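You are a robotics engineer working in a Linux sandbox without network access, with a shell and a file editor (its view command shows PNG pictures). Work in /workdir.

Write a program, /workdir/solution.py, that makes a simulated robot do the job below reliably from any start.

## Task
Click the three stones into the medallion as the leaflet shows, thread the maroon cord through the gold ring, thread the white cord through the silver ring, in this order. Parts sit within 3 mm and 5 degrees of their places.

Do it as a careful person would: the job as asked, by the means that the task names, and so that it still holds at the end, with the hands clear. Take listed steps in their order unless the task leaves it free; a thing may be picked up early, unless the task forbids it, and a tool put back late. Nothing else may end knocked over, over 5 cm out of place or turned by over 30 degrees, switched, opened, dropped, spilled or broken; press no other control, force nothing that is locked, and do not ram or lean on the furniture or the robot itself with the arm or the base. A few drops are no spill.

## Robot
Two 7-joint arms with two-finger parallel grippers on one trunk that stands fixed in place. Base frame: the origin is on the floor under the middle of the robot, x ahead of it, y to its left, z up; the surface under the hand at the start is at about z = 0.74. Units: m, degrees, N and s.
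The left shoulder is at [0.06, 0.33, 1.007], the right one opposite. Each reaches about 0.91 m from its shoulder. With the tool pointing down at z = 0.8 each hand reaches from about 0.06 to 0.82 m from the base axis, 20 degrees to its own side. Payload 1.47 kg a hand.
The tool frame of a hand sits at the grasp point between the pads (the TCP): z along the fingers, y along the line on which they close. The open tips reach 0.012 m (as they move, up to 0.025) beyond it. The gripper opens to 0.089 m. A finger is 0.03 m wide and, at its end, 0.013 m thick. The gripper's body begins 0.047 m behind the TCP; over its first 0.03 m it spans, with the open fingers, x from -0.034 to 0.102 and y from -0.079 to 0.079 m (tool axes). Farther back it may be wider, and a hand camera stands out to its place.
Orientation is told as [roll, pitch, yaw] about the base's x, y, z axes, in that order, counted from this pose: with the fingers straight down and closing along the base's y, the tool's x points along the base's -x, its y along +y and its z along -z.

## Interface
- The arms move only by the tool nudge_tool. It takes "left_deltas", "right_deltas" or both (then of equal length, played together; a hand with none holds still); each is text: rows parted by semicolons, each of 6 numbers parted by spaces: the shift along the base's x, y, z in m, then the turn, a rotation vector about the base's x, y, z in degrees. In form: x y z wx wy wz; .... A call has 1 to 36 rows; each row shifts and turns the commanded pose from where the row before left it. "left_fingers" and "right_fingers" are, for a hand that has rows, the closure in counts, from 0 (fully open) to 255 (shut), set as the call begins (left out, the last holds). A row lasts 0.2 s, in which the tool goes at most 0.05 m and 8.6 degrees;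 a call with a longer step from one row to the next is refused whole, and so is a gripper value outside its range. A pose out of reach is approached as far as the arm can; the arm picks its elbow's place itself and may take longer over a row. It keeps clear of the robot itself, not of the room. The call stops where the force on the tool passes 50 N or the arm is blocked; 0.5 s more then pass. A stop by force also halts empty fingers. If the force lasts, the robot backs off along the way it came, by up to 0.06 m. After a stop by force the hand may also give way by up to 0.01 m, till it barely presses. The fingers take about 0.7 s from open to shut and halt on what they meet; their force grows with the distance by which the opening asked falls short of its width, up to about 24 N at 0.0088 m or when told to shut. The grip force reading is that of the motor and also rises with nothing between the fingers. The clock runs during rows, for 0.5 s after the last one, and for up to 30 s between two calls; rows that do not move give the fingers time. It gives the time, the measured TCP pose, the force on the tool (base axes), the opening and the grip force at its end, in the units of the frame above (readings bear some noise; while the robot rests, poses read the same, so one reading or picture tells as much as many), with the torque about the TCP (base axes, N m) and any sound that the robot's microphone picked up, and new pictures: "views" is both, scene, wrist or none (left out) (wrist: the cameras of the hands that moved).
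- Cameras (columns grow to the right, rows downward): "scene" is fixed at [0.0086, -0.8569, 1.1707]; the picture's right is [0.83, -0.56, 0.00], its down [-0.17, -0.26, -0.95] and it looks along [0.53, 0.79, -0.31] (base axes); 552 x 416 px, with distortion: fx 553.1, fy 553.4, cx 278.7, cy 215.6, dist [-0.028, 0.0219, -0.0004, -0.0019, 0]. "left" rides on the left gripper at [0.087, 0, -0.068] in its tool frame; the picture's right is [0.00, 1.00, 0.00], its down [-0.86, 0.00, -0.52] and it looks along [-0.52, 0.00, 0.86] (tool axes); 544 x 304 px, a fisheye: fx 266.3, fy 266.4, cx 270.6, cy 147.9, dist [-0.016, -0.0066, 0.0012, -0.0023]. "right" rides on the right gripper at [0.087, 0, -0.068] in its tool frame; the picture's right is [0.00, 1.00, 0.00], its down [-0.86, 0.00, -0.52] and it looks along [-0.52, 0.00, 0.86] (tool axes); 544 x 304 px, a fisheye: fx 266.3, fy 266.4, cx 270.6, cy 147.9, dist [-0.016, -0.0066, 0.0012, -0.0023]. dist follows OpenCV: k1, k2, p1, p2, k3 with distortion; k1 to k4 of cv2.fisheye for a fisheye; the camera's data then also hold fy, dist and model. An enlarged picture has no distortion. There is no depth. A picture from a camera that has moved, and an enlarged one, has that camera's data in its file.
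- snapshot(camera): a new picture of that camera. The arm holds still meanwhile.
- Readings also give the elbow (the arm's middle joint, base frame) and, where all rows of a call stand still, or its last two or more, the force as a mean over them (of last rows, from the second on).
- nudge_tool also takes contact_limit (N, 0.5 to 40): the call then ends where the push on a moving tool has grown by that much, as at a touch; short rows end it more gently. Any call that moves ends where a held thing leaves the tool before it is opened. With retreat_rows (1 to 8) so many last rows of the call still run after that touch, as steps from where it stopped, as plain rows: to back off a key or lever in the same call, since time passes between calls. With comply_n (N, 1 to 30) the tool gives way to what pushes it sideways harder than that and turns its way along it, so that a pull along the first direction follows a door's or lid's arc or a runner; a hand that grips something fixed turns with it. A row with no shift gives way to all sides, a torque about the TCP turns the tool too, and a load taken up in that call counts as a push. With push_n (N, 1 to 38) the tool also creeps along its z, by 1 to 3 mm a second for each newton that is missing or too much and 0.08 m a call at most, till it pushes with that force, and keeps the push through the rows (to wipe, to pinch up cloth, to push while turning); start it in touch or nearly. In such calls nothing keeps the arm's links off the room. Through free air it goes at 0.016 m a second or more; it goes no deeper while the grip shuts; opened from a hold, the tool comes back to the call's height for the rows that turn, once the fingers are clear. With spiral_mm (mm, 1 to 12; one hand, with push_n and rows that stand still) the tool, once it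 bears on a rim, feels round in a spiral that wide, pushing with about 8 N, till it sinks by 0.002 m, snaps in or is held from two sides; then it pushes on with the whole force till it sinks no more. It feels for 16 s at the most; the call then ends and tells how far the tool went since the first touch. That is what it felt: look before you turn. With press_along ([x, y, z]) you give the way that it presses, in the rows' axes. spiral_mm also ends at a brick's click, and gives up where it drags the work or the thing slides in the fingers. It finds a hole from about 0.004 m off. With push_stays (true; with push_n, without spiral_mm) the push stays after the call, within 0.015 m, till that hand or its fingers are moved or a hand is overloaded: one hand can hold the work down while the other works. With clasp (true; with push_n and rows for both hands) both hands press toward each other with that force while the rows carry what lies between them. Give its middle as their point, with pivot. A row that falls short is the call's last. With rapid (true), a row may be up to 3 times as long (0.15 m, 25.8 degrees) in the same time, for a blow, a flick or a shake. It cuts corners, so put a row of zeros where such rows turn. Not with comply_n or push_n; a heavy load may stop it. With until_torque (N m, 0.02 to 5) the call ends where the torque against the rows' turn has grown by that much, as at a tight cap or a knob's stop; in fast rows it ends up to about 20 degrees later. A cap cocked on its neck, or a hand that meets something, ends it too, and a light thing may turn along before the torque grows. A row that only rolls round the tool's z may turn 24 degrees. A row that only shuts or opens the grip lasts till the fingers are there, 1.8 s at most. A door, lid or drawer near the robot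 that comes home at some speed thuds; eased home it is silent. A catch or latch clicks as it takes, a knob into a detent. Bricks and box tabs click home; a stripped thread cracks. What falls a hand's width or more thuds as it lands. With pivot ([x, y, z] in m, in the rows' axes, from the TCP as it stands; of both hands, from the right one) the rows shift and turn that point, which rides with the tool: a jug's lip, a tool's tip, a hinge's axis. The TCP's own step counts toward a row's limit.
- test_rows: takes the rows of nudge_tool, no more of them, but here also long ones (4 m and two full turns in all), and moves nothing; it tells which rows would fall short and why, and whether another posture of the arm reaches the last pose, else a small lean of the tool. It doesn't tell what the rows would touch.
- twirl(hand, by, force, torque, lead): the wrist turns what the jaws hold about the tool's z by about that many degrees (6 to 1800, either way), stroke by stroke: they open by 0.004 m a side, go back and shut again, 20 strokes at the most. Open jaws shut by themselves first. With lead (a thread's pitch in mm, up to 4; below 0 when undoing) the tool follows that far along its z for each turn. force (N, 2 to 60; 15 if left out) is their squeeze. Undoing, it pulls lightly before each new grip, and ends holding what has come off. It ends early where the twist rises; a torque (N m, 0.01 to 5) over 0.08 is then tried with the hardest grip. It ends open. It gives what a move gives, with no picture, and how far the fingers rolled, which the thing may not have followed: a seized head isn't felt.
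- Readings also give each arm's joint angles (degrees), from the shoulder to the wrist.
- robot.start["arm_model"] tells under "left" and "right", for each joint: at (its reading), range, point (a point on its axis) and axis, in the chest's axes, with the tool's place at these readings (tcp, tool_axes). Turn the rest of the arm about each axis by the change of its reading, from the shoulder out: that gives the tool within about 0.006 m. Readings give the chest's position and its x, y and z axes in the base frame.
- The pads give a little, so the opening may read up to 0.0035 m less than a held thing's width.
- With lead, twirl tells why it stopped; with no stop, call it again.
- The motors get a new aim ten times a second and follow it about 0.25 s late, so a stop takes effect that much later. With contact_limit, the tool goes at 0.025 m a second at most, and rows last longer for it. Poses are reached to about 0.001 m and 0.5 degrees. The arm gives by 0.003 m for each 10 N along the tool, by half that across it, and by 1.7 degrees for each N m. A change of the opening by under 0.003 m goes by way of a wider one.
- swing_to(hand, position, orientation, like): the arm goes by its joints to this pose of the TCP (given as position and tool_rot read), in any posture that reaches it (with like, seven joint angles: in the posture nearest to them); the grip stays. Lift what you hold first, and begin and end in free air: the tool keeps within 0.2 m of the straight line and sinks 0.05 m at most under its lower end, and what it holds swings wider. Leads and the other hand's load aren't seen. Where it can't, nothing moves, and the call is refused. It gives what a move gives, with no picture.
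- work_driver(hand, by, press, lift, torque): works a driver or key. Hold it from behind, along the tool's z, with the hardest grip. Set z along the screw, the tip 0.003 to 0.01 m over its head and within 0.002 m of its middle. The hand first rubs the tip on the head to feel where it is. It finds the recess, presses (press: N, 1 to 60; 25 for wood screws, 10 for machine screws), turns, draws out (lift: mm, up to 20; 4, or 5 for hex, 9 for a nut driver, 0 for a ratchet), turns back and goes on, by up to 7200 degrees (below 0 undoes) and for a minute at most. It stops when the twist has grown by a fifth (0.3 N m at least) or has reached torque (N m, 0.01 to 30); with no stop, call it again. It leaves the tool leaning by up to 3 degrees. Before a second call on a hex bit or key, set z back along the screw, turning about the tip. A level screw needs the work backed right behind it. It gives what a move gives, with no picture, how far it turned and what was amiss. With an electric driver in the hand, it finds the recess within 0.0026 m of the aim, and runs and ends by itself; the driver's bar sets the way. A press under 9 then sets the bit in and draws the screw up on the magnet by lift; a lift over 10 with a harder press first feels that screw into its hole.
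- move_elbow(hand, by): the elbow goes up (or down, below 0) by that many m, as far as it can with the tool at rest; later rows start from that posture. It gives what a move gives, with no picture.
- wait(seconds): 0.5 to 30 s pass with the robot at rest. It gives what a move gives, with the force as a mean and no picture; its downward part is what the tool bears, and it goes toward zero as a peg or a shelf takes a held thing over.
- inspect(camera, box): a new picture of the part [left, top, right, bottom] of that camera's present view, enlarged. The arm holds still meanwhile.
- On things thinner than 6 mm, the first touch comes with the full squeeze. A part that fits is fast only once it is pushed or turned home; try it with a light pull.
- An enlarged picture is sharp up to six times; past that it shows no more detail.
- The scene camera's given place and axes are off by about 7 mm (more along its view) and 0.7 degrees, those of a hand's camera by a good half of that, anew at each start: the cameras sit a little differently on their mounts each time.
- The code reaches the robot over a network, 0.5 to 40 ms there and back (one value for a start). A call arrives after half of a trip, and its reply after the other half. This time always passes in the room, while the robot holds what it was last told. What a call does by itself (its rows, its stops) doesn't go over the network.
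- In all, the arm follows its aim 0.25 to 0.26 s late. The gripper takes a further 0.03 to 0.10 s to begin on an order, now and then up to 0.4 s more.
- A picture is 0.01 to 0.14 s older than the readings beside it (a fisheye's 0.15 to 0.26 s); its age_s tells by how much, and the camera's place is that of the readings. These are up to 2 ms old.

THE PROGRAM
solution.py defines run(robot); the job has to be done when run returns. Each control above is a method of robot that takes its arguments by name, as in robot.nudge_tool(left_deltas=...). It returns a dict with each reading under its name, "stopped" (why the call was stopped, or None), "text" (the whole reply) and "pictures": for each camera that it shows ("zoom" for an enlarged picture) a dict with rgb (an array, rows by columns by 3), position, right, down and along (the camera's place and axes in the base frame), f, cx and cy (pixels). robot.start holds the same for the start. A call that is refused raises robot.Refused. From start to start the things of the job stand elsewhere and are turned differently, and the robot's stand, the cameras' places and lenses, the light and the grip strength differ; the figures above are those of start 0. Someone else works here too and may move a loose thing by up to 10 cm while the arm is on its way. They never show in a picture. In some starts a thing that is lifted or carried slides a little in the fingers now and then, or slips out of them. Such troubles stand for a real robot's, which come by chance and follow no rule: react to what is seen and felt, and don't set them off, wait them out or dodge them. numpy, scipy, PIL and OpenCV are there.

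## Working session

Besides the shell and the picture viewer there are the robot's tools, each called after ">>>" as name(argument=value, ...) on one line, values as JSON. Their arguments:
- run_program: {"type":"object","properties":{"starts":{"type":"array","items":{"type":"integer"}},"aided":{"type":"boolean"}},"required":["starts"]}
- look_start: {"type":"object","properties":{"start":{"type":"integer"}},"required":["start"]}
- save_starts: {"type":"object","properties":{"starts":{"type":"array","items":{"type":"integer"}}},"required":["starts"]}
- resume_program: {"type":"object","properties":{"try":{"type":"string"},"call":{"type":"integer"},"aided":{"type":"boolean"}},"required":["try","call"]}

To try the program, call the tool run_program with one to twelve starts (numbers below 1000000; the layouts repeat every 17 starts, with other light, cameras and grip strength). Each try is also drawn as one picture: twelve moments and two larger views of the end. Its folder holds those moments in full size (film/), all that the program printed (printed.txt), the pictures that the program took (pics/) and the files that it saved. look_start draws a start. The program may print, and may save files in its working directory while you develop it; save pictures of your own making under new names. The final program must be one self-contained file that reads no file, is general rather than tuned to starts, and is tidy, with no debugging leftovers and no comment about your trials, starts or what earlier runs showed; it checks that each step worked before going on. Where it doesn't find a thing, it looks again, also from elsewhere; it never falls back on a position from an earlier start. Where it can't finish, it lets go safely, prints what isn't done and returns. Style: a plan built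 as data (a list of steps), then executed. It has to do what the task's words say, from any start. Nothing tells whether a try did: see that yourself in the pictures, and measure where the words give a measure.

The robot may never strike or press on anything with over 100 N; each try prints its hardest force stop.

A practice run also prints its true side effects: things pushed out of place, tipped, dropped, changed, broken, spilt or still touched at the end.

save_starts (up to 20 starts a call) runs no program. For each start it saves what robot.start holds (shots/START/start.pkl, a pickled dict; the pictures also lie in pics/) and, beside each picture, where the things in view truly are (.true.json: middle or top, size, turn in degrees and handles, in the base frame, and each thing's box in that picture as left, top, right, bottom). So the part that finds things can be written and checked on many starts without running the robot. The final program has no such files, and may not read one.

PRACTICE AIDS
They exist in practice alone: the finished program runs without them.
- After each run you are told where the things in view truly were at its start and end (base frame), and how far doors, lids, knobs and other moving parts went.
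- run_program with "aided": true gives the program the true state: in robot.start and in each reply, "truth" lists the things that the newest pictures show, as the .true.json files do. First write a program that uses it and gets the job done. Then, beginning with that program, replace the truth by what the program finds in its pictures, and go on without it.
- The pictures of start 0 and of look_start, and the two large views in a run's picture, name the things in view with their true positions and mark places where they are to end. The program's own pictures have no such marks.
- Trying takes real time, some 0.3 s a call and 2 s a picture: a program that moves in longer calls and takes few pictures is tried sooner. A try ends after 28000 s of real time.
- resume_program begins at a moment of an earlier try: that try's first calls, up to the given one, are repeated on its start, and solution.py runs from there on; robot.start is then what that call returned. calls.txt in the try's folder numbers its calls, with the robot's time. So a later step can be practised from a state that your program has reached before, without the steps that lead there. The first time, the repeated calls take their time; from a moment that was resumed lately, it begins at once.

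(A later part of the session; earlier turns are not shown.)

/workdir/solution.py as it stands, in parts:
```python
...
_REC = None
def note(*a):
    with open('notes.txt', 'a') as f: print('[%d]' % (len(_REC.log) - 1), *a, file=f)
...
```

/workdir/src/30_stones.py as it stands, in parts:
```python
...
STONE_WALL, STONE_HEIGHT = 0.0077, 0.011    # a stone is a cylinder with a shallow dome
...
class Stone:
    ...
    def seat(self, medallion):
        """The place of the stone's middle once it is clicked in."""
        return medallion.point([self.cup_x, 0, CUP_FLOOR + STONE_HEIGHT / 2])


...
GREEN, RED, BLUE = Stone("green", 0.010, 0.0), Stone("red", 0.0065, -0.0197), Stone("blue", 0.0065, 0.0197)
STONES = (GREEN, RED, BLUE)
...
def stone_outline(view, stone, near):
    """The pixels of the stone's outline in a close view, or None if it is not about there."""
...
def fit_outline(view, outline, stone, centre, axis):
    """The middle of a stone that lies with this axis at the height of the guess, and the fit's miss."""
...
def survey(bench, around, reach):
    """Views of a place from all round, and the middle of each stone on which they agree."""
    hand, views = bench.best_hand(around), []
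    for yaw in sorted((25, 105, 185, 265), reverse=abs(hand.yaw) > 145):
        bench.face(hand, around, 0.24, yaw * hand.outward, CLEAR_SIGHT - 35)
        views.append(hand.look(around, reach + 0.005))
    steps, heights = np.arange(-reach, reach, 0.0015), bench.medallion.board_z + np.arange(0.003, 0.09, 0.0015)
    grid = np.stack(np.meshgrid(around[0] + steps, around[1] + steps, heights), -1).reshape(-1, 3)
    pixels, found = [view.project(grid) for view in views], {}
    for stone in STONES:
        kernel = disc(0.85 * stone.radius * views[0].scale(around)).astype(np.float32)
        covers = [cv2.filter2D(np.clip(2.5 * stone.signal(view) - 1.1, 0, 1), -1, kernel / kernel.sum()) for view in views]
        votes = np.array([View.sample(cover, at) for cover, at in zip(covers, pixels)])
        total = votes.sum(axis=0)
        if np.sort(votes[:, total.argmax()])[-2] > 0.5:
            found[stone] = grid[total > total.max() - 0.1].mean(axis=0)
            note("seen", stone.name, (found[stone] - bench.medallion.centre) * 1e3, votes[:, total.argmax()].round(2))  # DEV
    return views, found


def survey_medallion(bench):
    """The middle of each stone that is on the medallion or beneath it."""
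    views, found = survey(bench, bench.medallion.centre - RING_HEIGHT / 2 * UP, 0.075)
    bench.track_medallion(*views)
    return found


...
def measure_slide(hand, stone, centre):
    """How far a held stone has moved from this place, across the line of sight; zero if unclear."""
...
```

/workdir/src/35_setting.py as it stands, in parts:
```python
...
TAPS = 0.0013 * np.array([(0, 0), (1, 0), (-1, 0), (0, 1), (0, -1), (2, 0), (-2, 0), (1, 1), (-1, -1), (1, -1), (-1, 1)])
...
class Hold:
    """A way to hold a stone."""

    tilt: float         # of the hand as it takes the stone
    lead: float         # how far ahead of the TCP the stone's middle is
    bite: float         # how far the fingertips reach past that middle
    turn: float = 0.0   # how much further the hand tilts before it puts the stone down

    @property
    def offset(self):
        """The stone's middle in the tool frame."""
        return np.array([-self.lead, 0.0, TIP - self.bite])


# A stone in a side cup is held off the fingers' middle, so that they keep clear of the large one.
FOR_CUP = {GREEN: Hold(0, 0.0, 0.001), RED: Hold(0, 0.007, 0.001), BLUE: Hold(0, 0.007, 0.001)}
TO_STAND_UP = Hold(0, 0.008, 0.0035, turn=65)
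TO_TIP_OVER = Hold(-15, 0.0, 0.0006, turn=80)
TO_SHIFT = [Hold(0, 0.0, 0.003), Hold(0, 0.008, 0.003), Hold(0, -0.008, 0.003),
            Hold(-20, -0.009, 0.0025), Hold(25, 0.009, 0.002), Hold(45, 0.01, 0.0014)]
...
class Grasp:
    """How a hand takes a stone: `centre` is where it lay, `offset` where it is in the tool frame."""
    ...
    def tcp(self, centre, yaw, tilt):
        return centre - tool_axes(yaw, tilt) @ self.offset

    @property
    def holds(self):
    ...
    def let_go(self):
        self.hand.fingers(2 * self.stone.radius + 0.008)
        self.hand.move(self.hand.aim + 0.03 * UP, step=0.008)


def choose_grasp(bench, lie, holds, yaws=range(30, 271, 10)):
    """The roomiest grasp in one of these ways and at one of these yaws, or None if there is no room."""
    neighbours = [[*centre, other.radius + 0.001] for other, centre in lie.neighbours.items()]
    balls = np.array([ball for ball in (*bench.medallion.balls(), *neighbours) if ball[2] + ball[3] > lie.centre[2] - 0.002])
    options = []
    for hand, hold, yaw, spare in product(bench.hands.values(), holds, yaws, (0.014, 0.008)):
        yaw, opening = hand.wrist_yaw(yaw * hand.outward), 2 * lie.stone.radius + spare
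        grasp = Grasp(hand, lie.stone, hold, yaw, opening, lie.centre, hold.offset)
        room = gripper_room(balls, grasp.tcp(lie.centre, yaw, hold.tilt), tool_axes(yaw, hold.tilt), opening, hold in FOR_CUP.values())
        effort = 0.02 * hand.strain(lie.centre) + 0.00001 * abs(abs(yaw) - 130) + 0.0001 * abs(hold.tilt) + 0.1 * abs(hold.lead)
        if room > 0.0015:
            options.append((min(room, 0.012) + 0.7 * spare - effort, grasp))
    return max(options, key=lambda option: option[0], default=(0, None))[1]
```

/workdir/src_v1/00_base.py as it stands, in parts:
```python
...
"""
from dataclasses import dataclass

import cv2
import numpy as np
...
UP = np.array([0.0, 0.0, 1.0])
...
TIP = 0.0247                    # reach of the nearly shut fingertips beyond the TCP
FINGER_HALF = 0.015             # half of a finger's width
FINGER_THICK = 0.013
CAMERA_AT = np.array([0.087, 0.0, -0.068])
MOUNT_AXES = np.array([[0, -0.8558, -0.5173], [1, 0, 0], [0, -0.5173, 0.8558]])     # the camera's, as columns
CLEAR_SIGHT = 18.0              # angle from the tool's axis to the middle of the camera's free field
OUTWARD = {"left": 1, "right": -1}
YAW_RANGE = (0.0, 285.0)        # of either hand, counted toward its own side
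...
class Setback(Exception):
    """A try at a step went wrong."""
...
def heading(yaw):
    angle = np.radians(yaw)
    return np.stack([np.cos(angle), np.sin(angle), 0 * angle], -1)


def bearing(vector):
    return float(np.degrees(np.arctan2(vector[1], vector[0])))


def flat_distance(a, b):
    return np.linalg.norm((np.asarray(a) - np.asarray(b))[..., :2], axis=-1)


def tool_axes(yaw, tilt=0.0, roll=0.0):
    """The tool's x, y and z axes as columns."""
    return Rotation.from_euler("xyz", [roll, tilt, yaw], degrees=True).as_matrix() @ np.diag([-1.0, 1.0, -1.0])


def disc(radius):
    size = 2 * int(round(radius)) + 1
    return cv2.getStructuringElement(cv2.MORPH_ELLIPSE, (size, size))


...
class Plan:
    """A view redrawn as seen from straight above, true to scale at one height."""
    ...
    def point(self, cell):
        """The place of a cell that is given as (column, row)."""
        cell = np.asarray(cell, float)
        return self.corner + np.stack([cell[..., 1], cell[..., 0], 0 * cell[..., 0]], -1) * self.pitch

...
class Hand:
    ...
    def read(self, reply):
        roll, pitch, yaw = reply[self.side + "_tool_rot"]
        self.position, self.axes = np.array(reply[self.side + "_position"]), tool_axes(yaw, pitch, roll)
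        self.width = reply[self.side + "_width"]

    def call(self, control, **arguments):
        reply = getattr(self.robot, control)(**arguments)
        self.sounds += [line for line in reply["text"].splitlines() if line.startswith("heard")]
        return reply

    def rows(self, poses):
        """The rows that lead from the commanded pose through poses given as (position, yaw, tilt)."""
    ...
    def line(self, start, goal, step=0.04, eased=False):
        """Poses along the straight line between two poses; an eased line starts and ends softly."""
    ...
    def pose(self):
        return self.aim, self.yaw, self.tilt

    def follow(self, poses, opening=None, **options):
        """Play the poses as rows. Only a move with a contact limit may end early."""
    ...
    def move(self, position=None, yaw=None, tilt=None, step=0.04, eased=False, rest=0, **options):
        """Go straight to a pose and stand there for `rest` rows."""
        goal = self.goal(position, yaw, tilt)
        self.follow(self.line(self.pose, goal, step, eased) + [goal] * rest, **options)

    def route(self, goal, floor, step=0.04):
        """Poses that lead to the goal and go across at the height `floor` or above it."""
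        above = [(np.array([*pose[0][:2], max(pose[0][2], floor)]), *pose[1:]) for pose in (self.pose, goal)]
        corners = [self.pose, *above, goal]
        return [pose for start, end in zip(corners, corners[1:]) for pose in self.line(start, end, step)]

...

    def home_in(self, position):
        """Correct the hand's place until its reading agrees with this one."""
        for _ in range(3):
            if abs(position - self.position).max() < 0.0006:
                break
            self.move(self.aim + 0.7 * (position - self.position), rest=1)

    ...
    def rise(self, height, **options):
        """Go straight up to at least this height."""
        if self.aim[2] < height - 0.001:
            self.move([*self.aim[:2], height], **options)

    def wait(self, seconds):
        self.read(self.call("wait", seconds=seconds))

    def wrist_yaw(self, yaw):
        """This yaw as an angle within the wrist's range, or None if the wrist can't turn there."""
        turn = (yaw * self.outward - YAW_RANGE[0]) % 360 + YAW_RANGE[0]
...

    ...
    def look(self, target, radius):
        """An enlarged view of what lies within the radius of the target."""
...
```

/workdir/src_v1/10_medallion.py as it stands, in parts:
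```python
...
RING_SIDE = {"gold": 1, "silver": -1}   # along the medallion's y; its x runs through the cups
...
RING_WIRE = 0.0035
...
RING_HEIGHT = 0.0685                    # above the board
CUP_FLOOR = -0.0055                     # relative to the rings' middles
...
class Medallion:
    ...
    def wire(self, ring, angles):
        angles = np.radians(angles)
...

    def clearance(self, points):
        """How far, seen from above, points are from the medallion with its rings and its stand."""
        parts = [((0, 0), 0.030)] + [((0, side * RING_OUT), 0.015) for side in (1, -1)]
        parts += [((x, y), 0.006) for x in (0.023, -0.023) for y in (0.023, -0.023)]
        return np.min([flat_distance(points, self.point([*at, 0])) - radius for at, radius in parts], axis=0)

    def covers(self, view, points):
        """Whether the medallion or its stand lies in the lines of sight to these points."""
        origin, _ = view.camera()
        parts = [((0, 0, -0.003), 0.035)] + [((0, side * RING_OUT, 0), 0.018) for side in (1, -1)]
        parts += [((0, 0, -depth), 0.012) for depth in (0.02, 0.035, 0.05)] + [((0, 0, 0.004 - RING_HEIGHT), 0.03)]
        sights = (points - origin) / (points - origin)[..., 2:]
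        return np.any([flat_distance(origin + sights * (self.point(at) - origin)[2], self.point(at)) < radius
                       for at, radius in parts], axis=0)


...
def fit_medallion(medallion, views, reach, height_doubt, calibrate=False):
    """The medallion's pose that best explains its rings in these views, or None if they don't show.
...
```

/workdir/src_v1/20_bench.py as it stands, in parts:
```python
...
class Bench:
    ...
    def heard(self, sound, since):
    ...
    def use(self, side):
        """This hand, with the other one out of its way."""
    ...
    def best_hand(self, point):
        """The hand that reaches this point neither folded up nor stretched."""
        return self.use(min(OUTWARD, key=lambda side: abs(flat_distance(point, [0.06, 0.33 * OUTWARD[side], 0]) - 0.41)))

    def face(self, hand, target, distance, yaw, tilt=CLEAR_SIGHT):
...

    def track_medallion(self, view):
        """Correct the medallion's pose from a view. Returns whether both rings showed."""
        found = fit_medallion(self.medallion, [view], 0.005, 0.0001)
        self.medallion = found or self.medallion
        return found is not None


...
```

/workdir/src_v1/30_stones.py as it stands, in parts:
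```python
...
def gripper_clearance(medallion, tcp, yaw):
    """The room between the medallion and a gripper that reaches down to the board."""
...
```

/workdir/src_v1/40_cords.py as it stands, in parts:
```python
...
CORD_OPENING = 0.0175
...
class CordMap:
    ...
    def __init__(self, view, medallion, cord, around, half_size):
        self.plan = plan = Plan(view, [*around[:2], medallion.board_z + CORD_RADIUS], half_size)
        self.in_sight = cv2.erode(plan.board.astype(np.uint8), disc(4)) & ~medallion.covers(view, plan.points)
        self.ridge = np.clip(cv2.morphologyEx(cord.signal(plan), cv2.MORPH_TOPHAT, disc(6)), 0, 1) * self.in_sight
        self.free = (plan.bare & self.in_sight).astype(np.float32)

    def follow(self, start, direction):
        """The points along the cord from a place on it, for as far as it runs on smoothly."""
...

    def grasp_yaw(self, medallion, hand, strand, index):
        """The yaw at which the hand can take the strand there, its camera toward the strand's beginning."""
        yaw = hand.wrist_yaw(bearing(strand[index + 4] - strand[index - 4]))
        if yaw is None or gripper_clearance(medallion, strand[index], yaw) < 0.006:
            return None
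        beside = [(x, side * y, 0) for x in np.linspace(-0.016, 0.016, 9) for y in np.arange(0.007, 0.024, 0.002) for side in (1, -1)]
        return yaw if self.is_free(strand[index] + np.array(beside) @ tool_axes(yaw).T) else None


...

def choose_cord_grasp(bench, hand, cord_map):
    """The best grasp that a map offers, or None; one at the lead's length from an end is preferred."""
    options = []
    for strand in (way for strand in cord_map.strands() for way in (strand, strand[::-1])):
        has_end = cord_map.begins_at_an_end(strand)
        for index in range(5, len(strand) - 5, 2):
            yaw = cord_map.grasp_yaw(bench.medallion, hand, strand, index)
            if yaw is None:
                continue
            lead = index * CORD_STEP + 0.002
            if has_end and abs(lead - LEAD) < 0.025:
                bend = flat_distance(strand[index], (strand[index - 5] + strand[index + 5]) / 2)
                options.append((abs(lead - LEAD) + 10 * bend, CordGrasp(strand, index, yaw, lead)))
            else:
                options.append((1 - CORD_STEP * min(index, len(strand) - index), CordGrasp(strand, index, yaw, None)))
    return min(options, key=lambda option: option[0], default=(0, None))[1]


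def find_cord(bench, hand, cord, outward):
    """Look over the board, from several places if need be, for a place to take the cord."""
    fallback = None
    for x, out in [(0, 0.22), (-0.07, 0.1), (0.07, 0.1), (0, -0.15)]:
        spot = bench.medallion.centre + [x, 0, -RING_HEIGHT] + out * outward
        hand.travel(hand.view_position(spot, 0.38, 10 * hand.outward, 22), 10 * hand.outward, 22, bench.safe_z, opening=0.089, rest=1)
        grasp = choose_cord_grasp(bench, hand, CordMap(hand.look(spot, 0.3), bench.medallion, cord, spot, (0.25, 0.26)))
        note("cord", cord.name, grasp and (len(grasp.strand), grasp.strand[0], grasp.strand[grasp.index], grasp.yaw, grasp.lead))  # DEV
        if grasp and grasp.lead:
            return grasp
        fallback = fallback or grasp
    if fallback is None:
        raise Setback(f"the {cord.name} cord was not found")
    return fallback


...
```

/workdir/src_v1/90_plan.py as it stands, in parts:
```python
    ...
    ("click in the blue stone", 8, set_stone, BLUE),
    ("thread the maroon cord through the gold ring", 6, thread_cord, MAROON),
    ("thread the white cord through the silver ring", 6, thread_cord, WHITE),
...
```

```bash
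cd /workdir && python - <<'EOF'
import re
def sub(f,a,b,n=1):
    s=open(f).read(); assert s.count(a)>=1,(f,a); open(f,'w').write(s.replace(a,b) if n==0 else s.replace(a,b,n))
B='src/00_base.py'
sub(B,"from dataclasses import dataclass\n","from dataclasses import dataclass\nfrom itertools import product\n")
sub(B,"FINGER_THICK = 0.013\n","""FINGER_THICK = 0.013
# Boxes that run on backward from a face: the spans of x and of |y|, and the face's z, in the tool frame.
GRIPPER = [(-0.017, 0.017, 0, 0.047, -0.005), (-0.012, 0.012, 0, 0.087, -0.044), (-0.034, 0.11, 0, 0.05, -0.047)]
SIGHT_LINE = (0, 0.075, 0, 0.012, 0)
""")
sub(B,'''def disc(radius):''','''def gripper_room(balls, tcp, axes, opening, *more_boxes):
    """The room between the gripper, on its way in along its axis, and balls given as x, y, z and radius."""
    x, y, z = ((balls[:, :3] - tcp) @ axes).T
    fingers = (-FINGER_HALF, FINGER_HALF, opening / 2, opening / 2 + FINGER_THICK, TIP)
    gaps = [np.linalg.norm([x - x.clip(x0, x1), abs(y) - abs(y).clip(y0, y1), (z - face).clip(0)], axis=0)
            for x0, x1, y0, y1, face in (fingers, *GRIPPER, *more_boxes)]
    return (np.min(gaps, axis=0) - balls[:, 3]).min(initial=1.0)


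def disc(radius):''')
s=open(B).read()
a=s.index("    def route(self"); b=s.index("    def home_in(")
s=s[:a]+'''    def pass_through(self, corners, step=0.04, rest=0, **options):
        """Go straight from pose to pose."""
        lines = [self.line(start, end, step) for start, end in zip([self.pose, *corners], corners)]
        self.follow(sum(lines, []) + [corners[-1]] * rest, **options)

    def travel(self, position, yaw, tilt, floor, **options):
        """Go to a pose, crossing at the height `floor` or above it."""
        goal = self.goal(position, yaw, tilt)
        above = [(np.array([*pose[0][:2], max(pose[0][2], floor)]), *pose[1:]) for pose in (self.pose, goal)]
        self.pass_through([*above, goal], **options)

    def reaches(self, position, yaw, tilt):
        poses = self.line(self.pose, (position, yaw, tilt))[::-8][::-1]
        return "every row is in reach" in self.call("test_rows", **self.rows(poses))["text"]

    def strain(self, point):
        """How far a point is from where the arm is neither folded up nor stretched."""
        return abs(flat_distance(point, [0.06, 0.33 * self.outward, 0]) - 0.41)

'''+s[b:]
open(B,'w').write(s)

M='src/10_medallion.py'
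s=open(M).read()
a=s.index("    def clearance(self"); b=s.index("    def covers(")
s=s[:a]+'''    def balls(self):
        """The medallion with its rings and its stand, as rows of x, y, z and radius."""
        plate = [at for at in product(np.arange(-0.024, 0.025, 0.004), repeat=2) if np.hypot(*at) < 0.0255]
        parts = [(self.wire(ring, np.arange(0, 360, 15)), RING_WIRE / 2) for ring in RING_SIDE]
        parts += [(self.point([(*at, z) for at in plate for z in (-0.007, 0.004 - RING_HEIGHT)]), 0.004),
                  (self.point([(*at, -0.0095) for at in product((-0.023, 0.023), repeat=2)]), 0.006),
                  (self.point([(0, 0, -depth) for depth in np.arange(0.018, 0.06, 0.006)]), 0.01)]
        return np.array([[*point, radius] for points, radius in parts for point in points])

'''+s[b:]
open(M,'w').write(s)

N='src/20_bench.py'
sub(N,'''        """The hand that reaches this point neither folded up nor stretched."""
        return self.use(min(OUTWARD, key=lambda side: abs(flat_distance(point, [0.06, 0.33 * OUTWARD[side], 0]) - 0.41)))
''','''        return self.use(min(self.hands, key=lambda side: self.hands[side].strain(point)))
''')
sub(N,'''    def track_medallion(self, view):
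        """Correct the medallion's pose from a view. Returns whether both rings showed."""
        found = fit_medallion(self.medallion, [view], 0.005, 0.0001)
        self.medallion = found or self.medallion
        return found is not None
''','''    def track_medallion(self, *views):
        """Correct the medallion's pose, if both of its rings show in these views."""
        self.medallion = fit_medallion(self.medallion, views, 0.005, 0.0001) or self.medallion
''')

S='src/30_stones.py'
sub(S,'''    steps, heights = np.arange(-reach, reach, 0.0015), bench.medallion.board_z + np.arange(0.003, 0.09, 0.0015)
''','''    steps = np.arange(-reach, reach, 0.0015)
    heights = np.add.outer([bench.medallion.board_z, bench.medallion.centre[2] + CUP_FLOOR], np.arange(STONE_HEIGHT / 2, 0.02, 0.001))
''')
sub(S,"around[1] + steps, heights), -1)","around[1] + steps, heights.ravel()), -1)")

C='src/40_cords.py'
sub(C,"        self.free = (plan.bare & self.in_sight).astype(np.float32)\n","        self.free = (plan.bare & self.in_sight).astype(np.float32)\n        self.balls = medallion.balls()\n")
sub(C,"def grasp_yaw(self, medallion, hand,","def grasp_yaw(self, hand,")
sub(C,"gripper_clearance(medallion, strand[index], yaw) < 0.006","gripper_room(self.balls, strand[index] + TIP * UP, tool_axes(yaw), CORD_OPENING) < 0.006")
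sub(C,"cord_map.grasp_yaw(bench.medallion, hand,","cord_map.grasp_yaw(hand,")
sub(C,"def choose_cord_grasp(bench, hand, cord_map)","def choose_cord_grasp(hand, cord_map)")
sub(C,"choose_cord_grasp(bench, hand, CordMap","choose_cord_grasp(hand, CordMap")

T='src/35_setting.py'
s=open(T).read()
a=s.index("def choose_grasp(")
s=s[:a]+'''def choose_grasp(bench, lie, holds, yaws=range(0, 360, 10)):
    """The roomiest grasp in one of these ways and at one of these yaws, or None if there is none."""
    neighbours = [[*centre, other.radius + 0.001] for other, centre in lie.neighbours.items()]
    balls = np.array([*bench.medallion.balls(), *neighbours])
    balls = balls[balls[:, 2] + balls[:, 3] > lie.centre[2] - 0.002]
    options = []
    for hand, hold, yaw, spare in product(bench.hands.values(), holds, yaws, (0.007, 0.004)):
        if hand.wrist_yaw(yaw) is None:
            continue
        grasp = Grasp(hand, lie.stone, hold, hand.wrist_yaw(yaw), 2 * (lie.stone.radius + spare), lie.centre, hold.offset)
        room = gripper_room(balls, grasp.place(0), tool_axes(yaw, hold.tilt), grasp.opening, *[SIGHT_LINE] * hold.for_cup)
        effort = 0.02 * hand.strain(lie.centre) + 0.00001 * abs(abs(grasp.yaw) - 130) + 0.0001 * abs(hold.tilt) + 0.1 * abs(hold.lead)
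        if room > 0.0015:
            options.append((effort - min(room, spare) - 0.3 * min(room, 0.015), grasp))
    for _, grasp in sorted(options, key=lambda option: option[0])[:20]:
        if bench.use(grasp.hand.side).reaches(grasp.place(0), grasp.yaw, grasp.hold.tilt):
            note("choose", grasp.hand.side, grasp.yaw, grasp.hold, grasp.opening, "room %.1f" % (1e3 * gripper_room(balls, grasp.place(0), tool_axes(grasp.yaw, grasp.hold.tilt), grasp.opening)))  # DEV
            return grasp
    return None


def look_again(grasp):
    """Correct the place of an upright stone from a view on the way down to it."""
    view = grasp.hand.look(grasp.centre, 0.025)
    outline = stone_outline(view, grasp.stone, grasp.centre)
    centre, miss = (None, np.inf) if outline is None else fit_outline(view, outline, grasp.stone, grasp.centre, UP)
    note("again", centre is not None and (centre - grasp.centre) * 1e3, "miss %.2f" % (miss * 1e3))  # DEV
    if miss > 0.0006 or flat_distance(centre, grasp.centre) > 0.004:
        raise Setback("the stone does not stand where it was seen")
    grasp.centre = centre


def take(bench, grasp):
    """Close the fingers on the stone."""
    hand, diameter = grasp.hand, 2 * grasp.stone.radius
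    hand.travel(grasp.place(0.095), grasp.yaw, grasp.hold.tilt, bench.safe_z, opening=grasp.opening, rest=1)
    for back, next_back, pace in ((0.095, 0.018, {"step": 0.02}), (0.018, 0.0, {"step": 0.004, "contact_limit": 3})):
        if grasp.hold.for_cup:
            look_again(grasp)
        hand.pass_through([hand.goal(grasp.place(back)), hand.goal(grasp.place(next_back))], rest=1, **pace)
    if np.linalg.norm(hand.position - grasp.place(0)) > 0.003:
        hand.move(grasp.place(0.095))
        raise Setback("the fingers met something on their way to the stone")
    hand.home_in(grasp.place(0))
    for opening in (diameter - 0.002, diameter + 0.004, 0):    # the first, light grip centres it
        hand.fingers(opening)
    grasp.offset = (grasp.centre - hand.position) @ hand.axes * [1, 0, 1]
    note("grasp", hand.side, grasp.yaw, grasp.offset * 1e3, hand.width)  # DEV
    if not grasp.holds:
        hand.move(grasp.place(0.095), opening=grasp.opening)
        raise Setback("the fingers did not close on the stone")


def carry(bench, grasp, centre, yaw, tilt):
    """Carry the held stone to a place, going round the medallion rather than over it."""
    hand, middle = grasp.hand, bench.medallion.centre
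    inward = hand.axes[:, 2]
    start, goal = hand.aim + inward * (bench.safe_z - hand.aim[2]) / inward[2], grasp.tcp(centre, yaw, tilt)
    first = bearing(start - middle)
    last = first + (bearing(goal - middle) - first + 180) % 360 - 180
    steps = np.linspace([flat_distance(start, middle), first, hand.yaw], [flat_distance(goal, middle), last, yaw], 5)
    arc = [(middle + radius * heading(angle) + bench.headroom * UP, turn, 0) for radius, angle, turn in steps]
    hand.pass_through([hand.goal(start), *arc, (arc[-1][0], yaw, tilt), (goal, yaw, tilt)], step=0.025, rest=2)


def set_down(bench, grasp, centre, yaw, tilt):
    carry(bench, grasp, centre + 0.015 * UP, yaw, tilt)
    grasp.hand.move(grasp.hand.aim - 0.019 * UP, step=0.002, contact_limit=2)
    note("down", (grasp.hand.position - grasp.tcp(centre, yaw, tilt)) * 1e3, grasp.hand.width)  # DEV
    grasp.let_go()


@contextmanager
def holding(bench, grasp):
    """Take a stone, and put it back if what is done with it goes wrong."""
    take(bench, grasp)
    try:
        yield
    except (Setback, bench.refused):
        if grasp.holds:
            set_down(bench, grasp, grasp.centre, grasp.yaw, grasp.hold.tilt)
        raise


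def free_spot(bench, hand):
    """A bare place for a stone on the board, beyond the medallion and on the hand's side."""
    around = bench.medallion.centre + [0.1, 0.13 * hand.outward, STONE_HEIGHT / 2 - RING_HEIGHT]
    bench.face(hand, around, 0.3, 135 * hand.outward)
    plan = Plan(hand.look(around, 0.14), around, (0.09, 0.1), 0.002)
    room = cv2.distanceTransform(cv2.medianBlur(plan.bare.astype(np.uint8), 3), cv2.DIST_L2, 3)
    near = (abs(plan.points - around)[..., :2] < [0.012, 0.04]).all(axis=-1)
    return plan.point(cv2.minMaxLoc(room * near)[3])


def shift_stone(bench, lie):
    """Move a stone to a free place, and turn it toward upright on the way where there is room for that."""
    grasp = None
    if lie.axis is not None and lie.axis[2] < 0:
        grasp = choose_grasp(bench, lie, [TO_TIP_OVER])
    elif lie.axis is not None and lie.axis[2] == 0:
        grasp = choose_grasp(bench, lie, [TO_STAND_UP], [bearing(-lie.axis)])
    grasp = grasp or choose_grasp(bench, lie, TO_SHIFT)
    if grasp is None:
        raise Setback("the fingers have no room round the stone")
    spot = free_spot(bench, grasp.hand)
    with holding(bench, grasp):
        set_down(bench, grasp, spot, 135 * grasp.hand.outward, grasp.hold.tilt + grasp.hold.turn)


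def cup_yaw(bench, hand, stone):
    """The yaw at which the hand comes to a cup from the medallion's rim."""
    return bench.medallion.yaw + (180 * hand.outward if stone.cup_x >= 0 else 0)


def bring_to_cup(bench, grasp):
    """Carry the held stone to the medallion's side, see how it sits in the fingers, and move it over its cup."""
    hand, stone = grasp.hand, grasp.stone
    middle, yaw = bench.medallion.centre, cup_yaw(bench, hand, stone)
    aside = heading(yaw + 90) * np.copysign(0.05, (hand.aim - middle) @ heading(yaw + 90))
    carry(bench, grasp, middle - 0.075 * heading(yaw) + aside + 0.018 * UP, yaw, 0)
    slide = measure_slide(hand, stone, hand.position + hand.axes @ grasp.offset)
    if not grasp.holds or np.linalg.norm(slide) > 0.004:
        raise Setback("the stone has moved in the fingers")
    grasp.offset = grasp.offset + slide
    hand.move(grasp.tcp(stone.seat(bench.medallion) + 0.015 * UP, yaw, 0), step=0.015, rest=2)
    bench.track_medallion(hand.look(middle, 0.062))
    note("track", bench.medallion.centre, bench.medallion.yaw)  # DEV


def click_in(bench, grasp):
    """Lower the held stone into its cup, feeling round for it by taps, until it snaps in."""
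    hand, since = grasp.hand, len(bench.sounds)
    seated = grasp.tcp(grasp.stone.seat(bench.medallion), hand.yaw, 0)
    for tap in TAPS:
        above = seated + hand.axes[:, :2] @ tap + 0.005 * UP
        hand.move(above, step=0.005, rest=1)
        hand.home_in(above)
        hand.move(hand.aim - 0.009 * UP, step=0.0008, contact_limit=4)
        note("touch", (hand.position - seated) * 1e3, bench.sounds[since:])  # DEV
        if bench.heard("snap", since):
            return grasp.let_go()
        hand.rise(above[2], step=0.005)
    raise Setback("the stone did not snap in")


def press_stone(bench, stone):
    """Press a stone that lies in its cup with the shut fingertips. Returns whether it snapped in."""
    hand, since = bench.best_hand(bench.medallion.centre), len(bench.sounds)
    yaw = cup_yaw(bench, hand, stone)
    pressed = stone.seat(bench.medallion) + (STONE_HEIGHT / 2 + TIP) * UP - FOR_CUP[stone].lead * heading(yaw)
    hand.travel(pressed + 0.01 * UP, yaw, 0, bench.safe_z, opening=0, rest=4)
    hand.move(pressed - 0.004 * UP, step=0.0008, contact_limit=4)
    note("press", stone.name, (hand.position - pressed) * 1e3, bench.sounds[since:])  # DEV
    hand.move(pressed + 0.02 * UP, step=0.01)
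    return bench.heard("snap", since)


def in_cup(bench, stone, centre):
    return centre is not None and np.linalg.norm(centre - stone.seat(bench.medallion)) < 0.004


def set_stone(bench, stone):
    """Click a stone into its cup; one that can't be taken upright as it lies is moved first."""
    since = len(bench.sounds)
    for _ in range(6):
        lie = find_stone(bench, stone)
        if in_cup(bench, stone, lie.centre) and (bench.heard("snap", since) or press_stone(bench, stone)):
            return
        upright = lie.axis is not None and lie.axis[2] > 0
        grasp = choose_grasp(bench, lie, [FOR_CUP[stone]]) if upright else None
        try:
            if grasp:
                with holding(bench, grasp):
                    bring_to_cup(bench, grasp)
                    return click_in(bench, grasp)
            shift_stone(bench, lie)
        except Slipped:
            print(f"The {stone.name} stone slipped out of the fingers.")
            note("SLIPPED")  # DEV
    raise Setback("the stone could not be taken upright")


def check_stones(bench):
    """See that every stone is in its cup, and press them home again if one was heard to pop out."""
    found = survey_medallion(bench)
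    astray = [stone for stone in STONES if not in_cup(bench, stone, found.get(stone))]
    for stone in astray:
        set_stone(bench, stone)
    if astray:
        raise Setback("a stone had left its cup")
    if bench.heard("pop", 0):
        for stone in STONES:
            press_stone(bench, stone)
        bench.sounds.clear()
'''
s=s.replace('''    turn: float = 0.0   # how much further the hand tilts before it puts the stone down
''','''    turn: float = 0.0   # how much further the hand tilts before it puts the stone down
    for_cup: bool = False
''')
s=s.replace("FOR_CUP = {GREEN: Hold(0, 0.0, 0.001), RED: Hold(0, 0.007, 0.001), BLUE: Hold(0, 0.007, 0.001)}",
"FOR_CUP = {stone: Hold(0, 0.007 if stone.cup_x else 0.0, 0.001, for_cup=True) for stone in STONES}")
s=s.replace('''        return centre - tool_axes(yaw, tilt) @ self.offset

''','''        """The TCP's place that puts the held stone's middle there."""
        return centre - tool_axes(yaw, tilt) @ self.offset

    def place(self, back):
        """The TCP's place on the way in, this far short of the stone."""
        return self.tcp(self.centre, self.yaw, self.hold.tilt) - back * tool_axes(self.yaw, self.hold.tilt)[:, 2]

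''')
open(T,'w').write(s)
sub(B,"from dataclasses import dataclass\n","from contextlib import contextmanager\nfrom dataclasses import dataclass\n")
P='src/90_plan.py'
sub(P,'''    ("thread the maroon''','''    ("check the stones", 3, check_stones),
    ("thread the maroon''')
EOF
cat > dev/x_drop.py <<'EOF'

def drop(bench, stone, mode):
    """practice only: let a stone fall, so that the recovery can be tried"""
    rng = np.random.default_rng(int(np.asarray(bench.hands['left'].lens['rgb']).sum()) + int(stone.cup_x * 1e4) + 500)
    lie = find_stone(bench, stone)
    grasp = choose_grasp(bench, lie, [FOR_CUP[stone]])
    if grasp is None: return
    take(bench, grasp)
    hand = grasp.hand
    yaw = cup_yaw(bench, hand, stone)
    mode = rng.choice(mode)
    spread, height = {0: (0.001, 0.012), 1: (0.008, 0.016), 2: (0.014, rng.uniform(0.025, 0.04))}[mode]
    at = stone.seat(bench.medallion) + [rng.normal() * spread, rng.normal() * spread, height]
    carry(bench, grasp, at, yaw, 0)
    hand.fingers(0.05); hand.wait(1.0)
    note('dropped', stone.name, mode)

_find = find_stone
def find_stone(bench, stone):
    lie = _find(bench, stone)
    T = {t['name']: t for n, k, r in _REC.log[-8:] for t in r.get('truth', [])}
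    t = T.get(stone.name + ' stone')
    if t: note('TRUE', stone.name, ((np.array(t['centre']) - bench.medallion.centre) * 1e3).round(), 'tilt', t['tilt'], 'yaw', t['yaw'], 'err', ((lie.centre - t['centre']) * 1e3).round(1), lie.axis if lie.axis is None else lie.axis.round(2))
    return lie

PLAN = PLAN[:3] + [("g", 1, drop, GREEN, [0, 1, 1, 2]), PLAN[3], ("r", 1, drop, RED, [0, 1, 2, 2]), PLAN[4], ("b", 1, drop, BLUE, [0, 1, 2, 2]), PLAN[5], PLAN[6]]
def perform(bench, name, tries, action, *arguments, _p=perform):
    return _p(bench, name, tries, action, *arguments) or action is drop
EOF
./mk.sh dev dev/x_drop.py && python -m pyflakes solution.py 2>/dev/null | head
```

```text
1335 solution.py
```

>>> run_program(starts=[49,56,57,58], aided=true)

```text
start 49: the program ran to its end; ended at 1202 s after 694 calls; force stops 0; side effects: none; picture: runs/021_start49/film.png
truly, at the start (base frame, m): green stone middle [0.388, 0.076, 0.757], turned 7.0 degrees; red stone middle [0.387, 0.033, 0.757], turned 5.0 degrees; blue stone middle [0.354, 0.022, 0.757], turned -60.0 degrees; maroon cord middle [0.444, 0.244, 0.753]; gold ring top [0.445, 0.044, 0.821], turned 0.0 degrees; white cord middle [0.444, -0.232, 0.753]; silver ring top [0.445, -0.034, 0.821], turned -180.0 degrees; gold medallion middle [0.445, 0.005, 0.821], turned -90.0 degrees; yellow work board middle [0.435, 0.005, 0.778], turned -90.0 degrees; blue rope middle [0.648, 0.175, 0.747]; blue rope brass end middle [0.648, 0.288, 0.748], turned -1.0 degrees; red rope brass end middle [0.678, 0.208, 0.748], turned -1.0 degrees; blue rope brass end middle [0.648, 0.062, 0.748], turned 178.0 degrees
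truly, at the end (base frame, m): green stone middle [0.534, -0.086, 0.757], turned -180.0 degrees; red stone middle [0.387, 0.033, 0.757], turned 5.0 degrees; blue stone middle [0.354, 0.022, 0.757], turned -60.0 degrees; maroon cord middle [0.444, 0.244, 0.753]; gold ring top [0.445, 0.044, 0.821], turned 0.0 degrees; white cord middle [0.444, -0.232, 0.753]; silver ring top [0.445, -0.034, 0.821], turned 180.0 degrees; gold medallion middle [0.445, 0.005, 0.821], turned -90.0 degrees; yellow rope middle [0.648, -0.165, 0.747]; yellow rope brass end middle [0.648, -0.007, 0.748], turned -1.0 degrees; yellow work board middle [0.435, 0.005, 0.778], turned -90.0 degrees; red rope brass end middle [0.678, -0.198, 0.748], turned 178.0 degrees; red rope middle [0.678, 0.005, 0.746]; blue rope brass end middle [0.648, 0.062, 0.748], turned 178.0 degrees; yellow rope brass end middle [0.648, -0.323, 0.748], turned 178.0 degrees; medallion leaflet middle [0.843, 0.005, 0.873], turned -90.0 degrees
Trying to click in the green stone: the fingers did not close on the stone.
Trying to click in the green stone: the stone could not be taken upright.
Trying to click in the green stone: row 1 steps farther than a row can; nothing moved.
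Trying to click in the green stone: row 1 steps farther than a row can; nothing moved.
Trying to click in the green stone: row 1 steps farther than a row can; nothing moved.
Trying to click in the green stone: row 1 steps farther than a row can; nothing moved.
Trying to click in the green stone: row 1 steps farther than a row can; nothing moved.
Trying to click in the green stone: row 1 steps farther than a row can; nothing moved.
Not done: click in the green stone; r; click in the red stone; b; click in the blue stone; check the stones.

start 56: the program ran to its end; ended at 910 s after 577 calls; force stops 0; side effects: none; picture: runs/021_start56/film.png
truly, at the start (base frame, m): green stone middle [0.354, 0.213, 0.757], turned 142.0 degrees; red stone middle [0.302, 0.042, 0.757], turned 145.0 degrees; blue stone middle [0.359, -0.116, 0.757], turned 98.0 degrees; maroon cord middle [0.394, 0.244, 0.753]; gold ring top [0.395, 0.044, 0.821], turned 0.0 degrees; white cord middle [0.394, -0.232, 0.753]; silver ring top [0.395, -0.034, 0.821], turned -180.0 degrees; gold medallion middle [0.395, 0.005, 0.821], turned -90.0 degrees; yellow work board middle [0.385, 0.005, 0.778], turned -90.0 degrees
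truly, at the end (base frame, m): green stone middle [0.427, -0.037, 0.757], turned -2.0 degrees; red stone middle [0.302, 0.042, 0.757], turned 145.0 degrees; blue stone middle [0.359, -0.116, 0.757], turned 98.0 degrees; maroon cord middle [0.394, 0.244, 0.753]; gold ring top [0.397, 0.044, 0.821], turned -4.0 degrees; white cord middle [0.394, -0.232, 0.753]; silver ring top [0.391, -0.034, 0.821], turned 176.0 degrees; gold medallion middle [0.394, 0.005, 0.821], turned -94.0 degrees; yellow work board middle [0.385, 0.005, 0.778], turned -90.0 degrees; yellow rope brass end middle [0.598, -0.007, 0.748], turned -1.0 degrees; yellow rope middle [0.598, -0.165, 0.747]; red rope middle [0.628, 0.005, 0.746]; blue rope brass end middle [0.598, 0.062, 0.748], turned 178.0 degrees; red rope brass end middle [0.628, -0.198, 0.748], turned 178.0 degrees; blue rope middle [0.598, 0.175, 0.747]; yellow rope brass end middle [0.598, -0.323, 0.748], turned 178.0 degrees
Trying to click in the green stone: the stone could not be taken upright.
Trying to click in the green stone: the stone did not snap in.
Trying to click in the green stone: row 1 steps farther than a row can; nothing moved.
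Trying to click in the green stone: row 1 steps farther than a row can; nothing moved.
Trying to click in the green stone: row 1 steps farther than a row can; nothing moved.
Trying to click in the green stone: row 1 steps farther than a row can; nothing moved.
Trying to click in the green stone: row 1 steps farther than a row can; nothing moved.
Trying to click in the green stone: row 1 steps farther than a row can; nothing moved.
Not done: click in the green stone; r; click in the red stone; b; click in the blue stone; check the stones.

start 57: the program ran to its end; ended at 964 s after 555 calls; force stops 0; side effects: none; picture: runs/021_start57/film.png
truly, at the start (base frame, m): green stone middle [0.35, 0.093, 0.757], turned 139.0 degrees; red stone middle [0.402, 0.024, 0.757], turned -99.0 degrees; blue stone middle [0.316, -0.194, 0.757], turned -174.0 degrees; maroon cord middle [0.444, 0.194, 0.753]; gold ring top [0.445, -0.006, 0.821], turned 0.0 degrees; white cord middle [0.444, -0.282, 0.753]; silver ring top [0.445, -0.084, 0.821], turned -180.0 degrees; gold medallion middle [0.445, -0.045, 0.821], turned -90.0 degrees; yellow work board middle [0.435, -0.045, 0.778], turned -90.0 degrees
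truly, at the end (base frame, m): green stone middle [0.445, -0.045, 0.82], turned -167.0 degrees; red stone middle [0.402, 0.024, 0.757], turned -99.0 degrees; blue stone middle [0.316, -0.194, 0.757], turned -174.0 degrees; maroon cord middle [0.444, 0.194, 0.753]; gold ring top [0.445, -0.007, 0.821], turned -1.0 degrees; white cord middle [0.444, -0.282, 0.753]; silver ring top [0.445, -0.084, 0.821], turned 179.0 degrees; gold medallion middle [0.445, -0.045, 0.821], turned -91.0 degrees; yellow work board middle [0.435, -0.045, 0.778], turned -90.0 degrees; yellow rope brass end middle [0.648, -0.057, 0.748], turned -1.0 degrees; blue rope brass end middle [0.648, 0.012, 0.748], turned 178.0 degrees; red rope middle [0.678, -0.045, 0.746]; yellow rope middle [0.648, -0.215, 0.747]; blue rope middle [0.648, 0.125, 0.747]; red rope brass end middle [0.678, 0.158, 0.748], turned -1.0 degrees; red rope brass end middle [0.678, -0.248, 0.748], turned 178.0 degrees
Trying to click in the green stone: the stone could not be taken upright.
Trying to r: the fingers met something on their way to the stone.
Trying to click in the red stone: row 1 steps farther than a row can; nothing moved.
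Trying to click in the red stone: row 1 steps farther than a row can; nothing moved.
Trying to click in the red stone: the fingers met something on their way to the stone.
Trying to click in the red stone: row 1 steps farther than a row can; nothing moved.
Trying to click in the red stone: row 1 steps farther than a row can; nothing moved.
Trying to click in the red stone: row 1 steps farther than a row can; nothing moved.
Trying to click in the red stone: row 1 steps farther than a row can; nothing moved.
Trying to click in the red stone: the fingers met something on their way to the stone.
Not done: click in the red stone; b; click in the blue stone; check the stones.

start 58: the program ran to its end; ended at 600 s after 381 calls; force stops 0; side effects: none; picture: runs/021_start58/film.png
truly, at the start (base frame, m): green stone middle [0.29, 0.051, 0.757], turned -59.0 degrees; red stone middle [0.294, -0.001, 0.757], turned -86.0 degrees; blue stone middle [0.313, -0.149, 0.757], turned -122.0 degrees; maroon cord middle [0.444, 0.244, 0.753]; gold ring top [0.445, 0.044, 0.821], turned 0.0 degrees; white cord middle [0.444, -0.232, 0.753]; silver ring top [0.445, -0.034, 0.821], turned -180.0 degrees; gold medallion middle [0.445, 0.005, 0.821], turned -90.0 degrees; yellow work board middle [0.435, 0.005, 0.778], turned -90.0 degrees; yellow rope middle [0.648, -0.165, 0.747]; red rope brass end middle [0.678, -0.198, 0.748], turned 178.0 degrees; yellow rope brass end middle [0.648, -0.323, 0.748], turned 178.0 degrees; yellow rope brass end middle [0.648, -0.007, 0.748], turned -1.0 degrees
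truly, at the end (base frame, m): green stone middle [0.537, 0.105, 0.762], turned 35.0 degrees; red stone middle [0.294, -0.001, 0.757], turned -86.0 degrees; blue stone middle [0.313, -0.149, 0.757], turned -122.0 degrees; maroon cord middle [0.444, 0.244, 0.753]; gold ring top [0.445, 0.044, 0.821], turned 0.0 degrees; white cord middle [0.444, -0.232, 0.753]; silver ring top [0.445, -0.034, 0.821], turned -180.0 degrees; gold medallion middle [0.445, 0.005, 0.821], turned -90.0 degrees; blue rope middle [0.648, 0.175, 0.747]; blue rope brass end middle [0.648, 0.062, 0.748], turned 178.0 degrees; red rope brass end middle [0.678, 0.208, 0.748], turned -1.0 degrees; yellow work board middle [0.435, 0.005, 0.778], turned -90.0 degrees; yellow rope brass end middle [0.648, -0.007, 0.748], turned -1.0 degrees; red rope middle [0.678, 0.005, 0.746]; blue rope brass end middle [0.648, 0.288, 0.748], turned -1.0 degrees; medallion leaflet middle [0.845, -0.018, 0.873], turned -89.0 degrees
Trying to g: row 1 steps farther than a row can; nothing moved.
Trying to click in the green stone: row 1 steps farther than a row can; nothing moved.
Trying to click in the green stone: row 1 steps farther than a row can; nothing moved.
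Trying to click in the green stone: row 1 steps farther than a row can; nothing moved.
Trying to click in the green stone: row 1 steps farther than a row can; nothing moved.
Trying to click in the green stone: row 1 steps farther than a row can; nothing moved.
Trying to click in the green stone: row 1 steps farther than a row can; nothing moved.
Trying to click in the green stone: row 1 steps farther than a row can; nothing moved.
Trying to click in the green stone: row 1 steps farther than a row can; nothing moved.
Not done: click in the green stone; r; click in the red stone; b; click in the blue stone; check the stones.
```

```bash
cd /workdir; for s in 49 58; do echo == $s; grep -v "spot\|calibrated\|seen" runs/021_start$s/notes.txt | sed 's/Hold(tilt=//; s/lead=//; s/bite=//; s/turn=//; s/for_cup=//' | cut -c1-150 | head -50; done
```

```text
== 49
[5] done find the medallion
[15] done calibrate the right camera
[26] done calibrate the left camera
[36] rest green 4 up 0.14 down 0.14 side 1.02 [-0. -0. -1.] [ 0.6055 -0.474  -1.    ]
[36] TRUE green [-58.  70. -64.] tilt 0 yaw 7.0 err [0.6 0.2 0.5] [-0. -0. -1.]
[38] choose right -60.0 0, 0.0, 0.001, 0.0, True) 0.034 room 8.8
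[40] again [-0.5408 -1.4978  0.    ] miss 0.14
[42] again [-0.4601  0.2529  0.    ] miss 0.08
[48] grasp right -60.0 [ 0.2605 -0.     24.1987] 0.0198
[51] dropped green 1
[51] done g
[71] TRUE green [ 10. -15.   1.] tilt 8 yaw -104.0 err [-0.2 -0.4 -0.5] None
[72] choose right -100.0 0, 0.008, 0.003, 0.0, False) 0.034 room 15.3
[80] grasp right -100.0 [-7.8981  0.     21.8044] 0.0198
[82] down [-0.2047  0.1318  0.9895] 0.0198
[110] rest green 4 up 0.11 down 0.11 side 1.05 [-0. -0. -1.] [ 0.2016  0.0296 -0.5   ]
[110] TRUE green [  91. -127.  -64.] tilt 0 yaw -140.0 err [-0.  -1.5  0.6] [-0. -0. -1.]
[111] choose right -130.0 -15, 0.0, 0.0006, 80, False) 0.034 room 26.3
[120] grasp right -130.0 [ 0.0449 -0.     23.9936] 0.0002
[121] SETBACK the fingers did not close on the stone
[149] rest green 4 up 0.14 down 0.14 side 0.92 [-0. -0. -1.] [ 0.8848 -0.52   -1.5   ]
[149] TRUE green [140. -63. -64.] tilt 0 yaw -145.0 err [ 1.3 -1.3  0.6] [-0. -0. -1.]
[150] choose right -130.0 -15, 0.0, 0.0006, 80, False) 0.034 room 51.8
[158] grasp right -130.0 [-0.1306  0.     24.0218] 0.0196
[160] down [0.5359 0.9499 8.5309] 0.0196
[188] rest green 4 up 0.13 down 0.13 side 1.07 [-0. -0. -1.] [ 0.1471 -0.0124 -2.3846]
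[188] TRUE green [  83. -145.  -63.] tilt 180 yaw 96.0 err [-0.2 -1.5  0.5] [-0. -0. -1.]
[189] choose right -130.0 -15, 0.0, 0.0006, 80, False) 0.034 room 31.6
[197] grasp right -130.0 [-0.438   0.     24.2356] 0.0193
[199] down [ 0.5632 -0.6332  8.1805] 0.0193
[229] rest green 4 up 1.15 down 1.15 side 0.28 [0.64 0.77 0.  ] [ 1.7026  0.6012 -1.    ]
[229] TRUE green [110. -92. -59.] tilt 90 yaw 136.0 err [ 0.  -0.4  0.1] [0.64 0.77 0.  ]
[230] choose right -130.0 0, 0.008, 0.0035, 65, False) 0.034 room 22.8
[240] grasp right -130.0 [-7.749  0.    20.864] 0.0198
[242] down [ 0.3908 -0.4986  3.0519] 0.0198
[270] rest green 4 up 0.12 down 0.12 side 1.07 [-0. -0. -1.] [ 0.6271  0.2988 -0.6   ]
[270] TRUE green [  91. -170.  -64.] tilt 0 yaw 180.0 err [ 0.3 -1.2  0.7] [-0. -0. -1.]
[271] choose right -130.0 -15, 0.0, 0.0006, 80, False) 0.034 room 55.1
[279] grasp right -130.0 [ 0.4302  0.     23.8479] 0.0195
[281] down [0.1368 0.3004 9.0786] 0.0195
[309] rest green 4 up 0.12 down 0.12 side 1.06 [-0. -0. -1.] [ 0.2396 -0.2226 -2.    ]
[309] TRUE green [  88. -103.  -64.] tilt 180 yaw 87.0 err [ 0.  -1.6  0.7] [-0. -0. -1.]
[310] choose right -140.0 -15, 0.0, 0.0006, 80, False) 0.034 room 17.2
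[318] grasp right -140.0 [-0.0624 -0.     23.8203] 0.0192
[320] down [-0.1447 -0.0245  8.2813] 0.0192
[348] rest green 4 up 1.15 down 1.15 side 0.28 [0.77 0.64 0.  ] [ 1.2637  0.1895 -1.7143]
[348] TRUE green [ 107. -169.  -58.] tilt 90 yaw 135.0 err [ 0.6 -1.3 -0.1] [0.77 0.64 0.  ]
[349] choose right -140.0 0, 0.008, 0.0035, 65, False) 0.034 room 69.3
[357] grasp right -140.0 [-8.076   0.     20.6667] 0.0197
[359] down [0.4203 0.2216 2.8275] 0.0197
== 58
[5] done find the medallion
[15] done calibrate the right camera
[26] done calibrate the left camera
[36] SETBACK row 1 steps farther than a row can; nothing moved
[37] SETBACK row 1 steps farther than a row can; nothing moved
[46] SETBACK row 1 steps farther than a row can; nothing moved
[57] rest green 4 up 0.13 down 0.13 side 0.92 [-0. -0. -1.] [ 1.1223  0.5049 -1.4444]
[57] TRUE green [-156.   46.  -64.] tilt 0 yaw -59.0 err [0.6 1.6 0.8] [-0. -0. -1.]
[58] choose right -120.0 -15, 0.0, 0.0006, 80, False) 0.034 room 14.9
[66] grasp right -120.0 [-0.5736 -0.     24.5321] 0.0202
[69] down [-0.3004  0.5236  7.6602] 0.0202
[97] rest green 2 up 1.51 down 1.51 side 0.34 [-0.64 -0.77  0.  ] [-1.0676 -1.1042 -3.2848]
[97] TRUE green [  85. -130.  -58.] tilt 90 yaw -44.0 err [-1.6  0.3 -0.1] [-0.64 -0.77  0.  ]
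[99] choose left 49.999999999999986 0, 0.008, 0.0035, 65, False) 0.034 room 24.1
[108] grasp left 49.999999999999986 [-7.6902 -0.     21.5961] 0.0192
[111] down [-0.4647 -1.0037  4.8582] 0.0192
[135] rest green 4 up 0.11 down 0.11 side 1.05 [-0. -0. -1.] [ 0.2261 -0.1471 -1.    ]
[135] TRUE green [ 87. 105. -63.] tilt 0 yaw 30.0 err [ 1.5 -0.9  0.2] [-0. -0. -1.]
[136] choose left 140.0 -15, 0.0, 0.0006, 80, False) 0.034 room 17.4
[144] grasp left 140.0 [ 0.0943 -0.     24.3874] 0.0196
[146] down [-0.544   0.6606  8.8706] 0.0196
[159] SETBACK row 1 steps farther than a row can; nothing moved
[170] SETBACK row 1 steps farther than a row can; nothing moved
[181] SETBACK row 1 steps farther than a row can; nothing moved
[209] rest green 2 up 1.47 down 1.47 side 0.35 [-0.64  0.77  0.  ] [-0.5618  1.5527  0.6458]
[209] TRUE green [104. 171. -58.] tilt 90 yaw 45.0 err [ 2.  -0.1 -0.2] [-0.64  0.77  0.  ]
[214] choose left 130.0 0, 0.0, 0.003, 0.0, False) 0.034 room 68.2
[224] grasp left 130.0 [ 0.2851 -0.     21.8606] 0.0193
[226] down [ 0.6454  6.7525 76.4017] 0.0193
[274] rest green 4 up 1.25 down 1.25 side 0.24 [-0.5   0.87  0.  ] [-1.2264  0.9291 -1.7326]
[274] TRUE green [ 91. 101. -58.] tilt 90 yaw 35.0 err [ 0.5  1.1 -0.2] [-0.5   0.87  0.  ]
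[275] SETBACK row 1 steps farther than a row can; nothing moved
[321] rest green 4 up 1.25 down 1.25 side 0.24 [-0.5   0.87  0.  ] [-1.1466  1.5778 -0.6591]
[321] TRUE green [ 91. 100. -58.] tilt 90 yaw 35.0 err [ 0.4  0.8 -0.2] [-0.5   0.87  0.  ]
[322] SETBACK row 1 steps farther than a row can; nothing moved
[368] rest green 4 up 1.25 down 1.25 side 0.24 [-0.5   0.87  0.  ] [-0.9788  1.0771 -1.1809]
[368] TRUE green [ 91. 100. -58.] tilt 90 yaw 35.0 err [ 0.1  0.1 -0.2] [-0.5   0.87  0.  ]
[369] SETBACK row 1 steps farther than a row can; nothing moved
```

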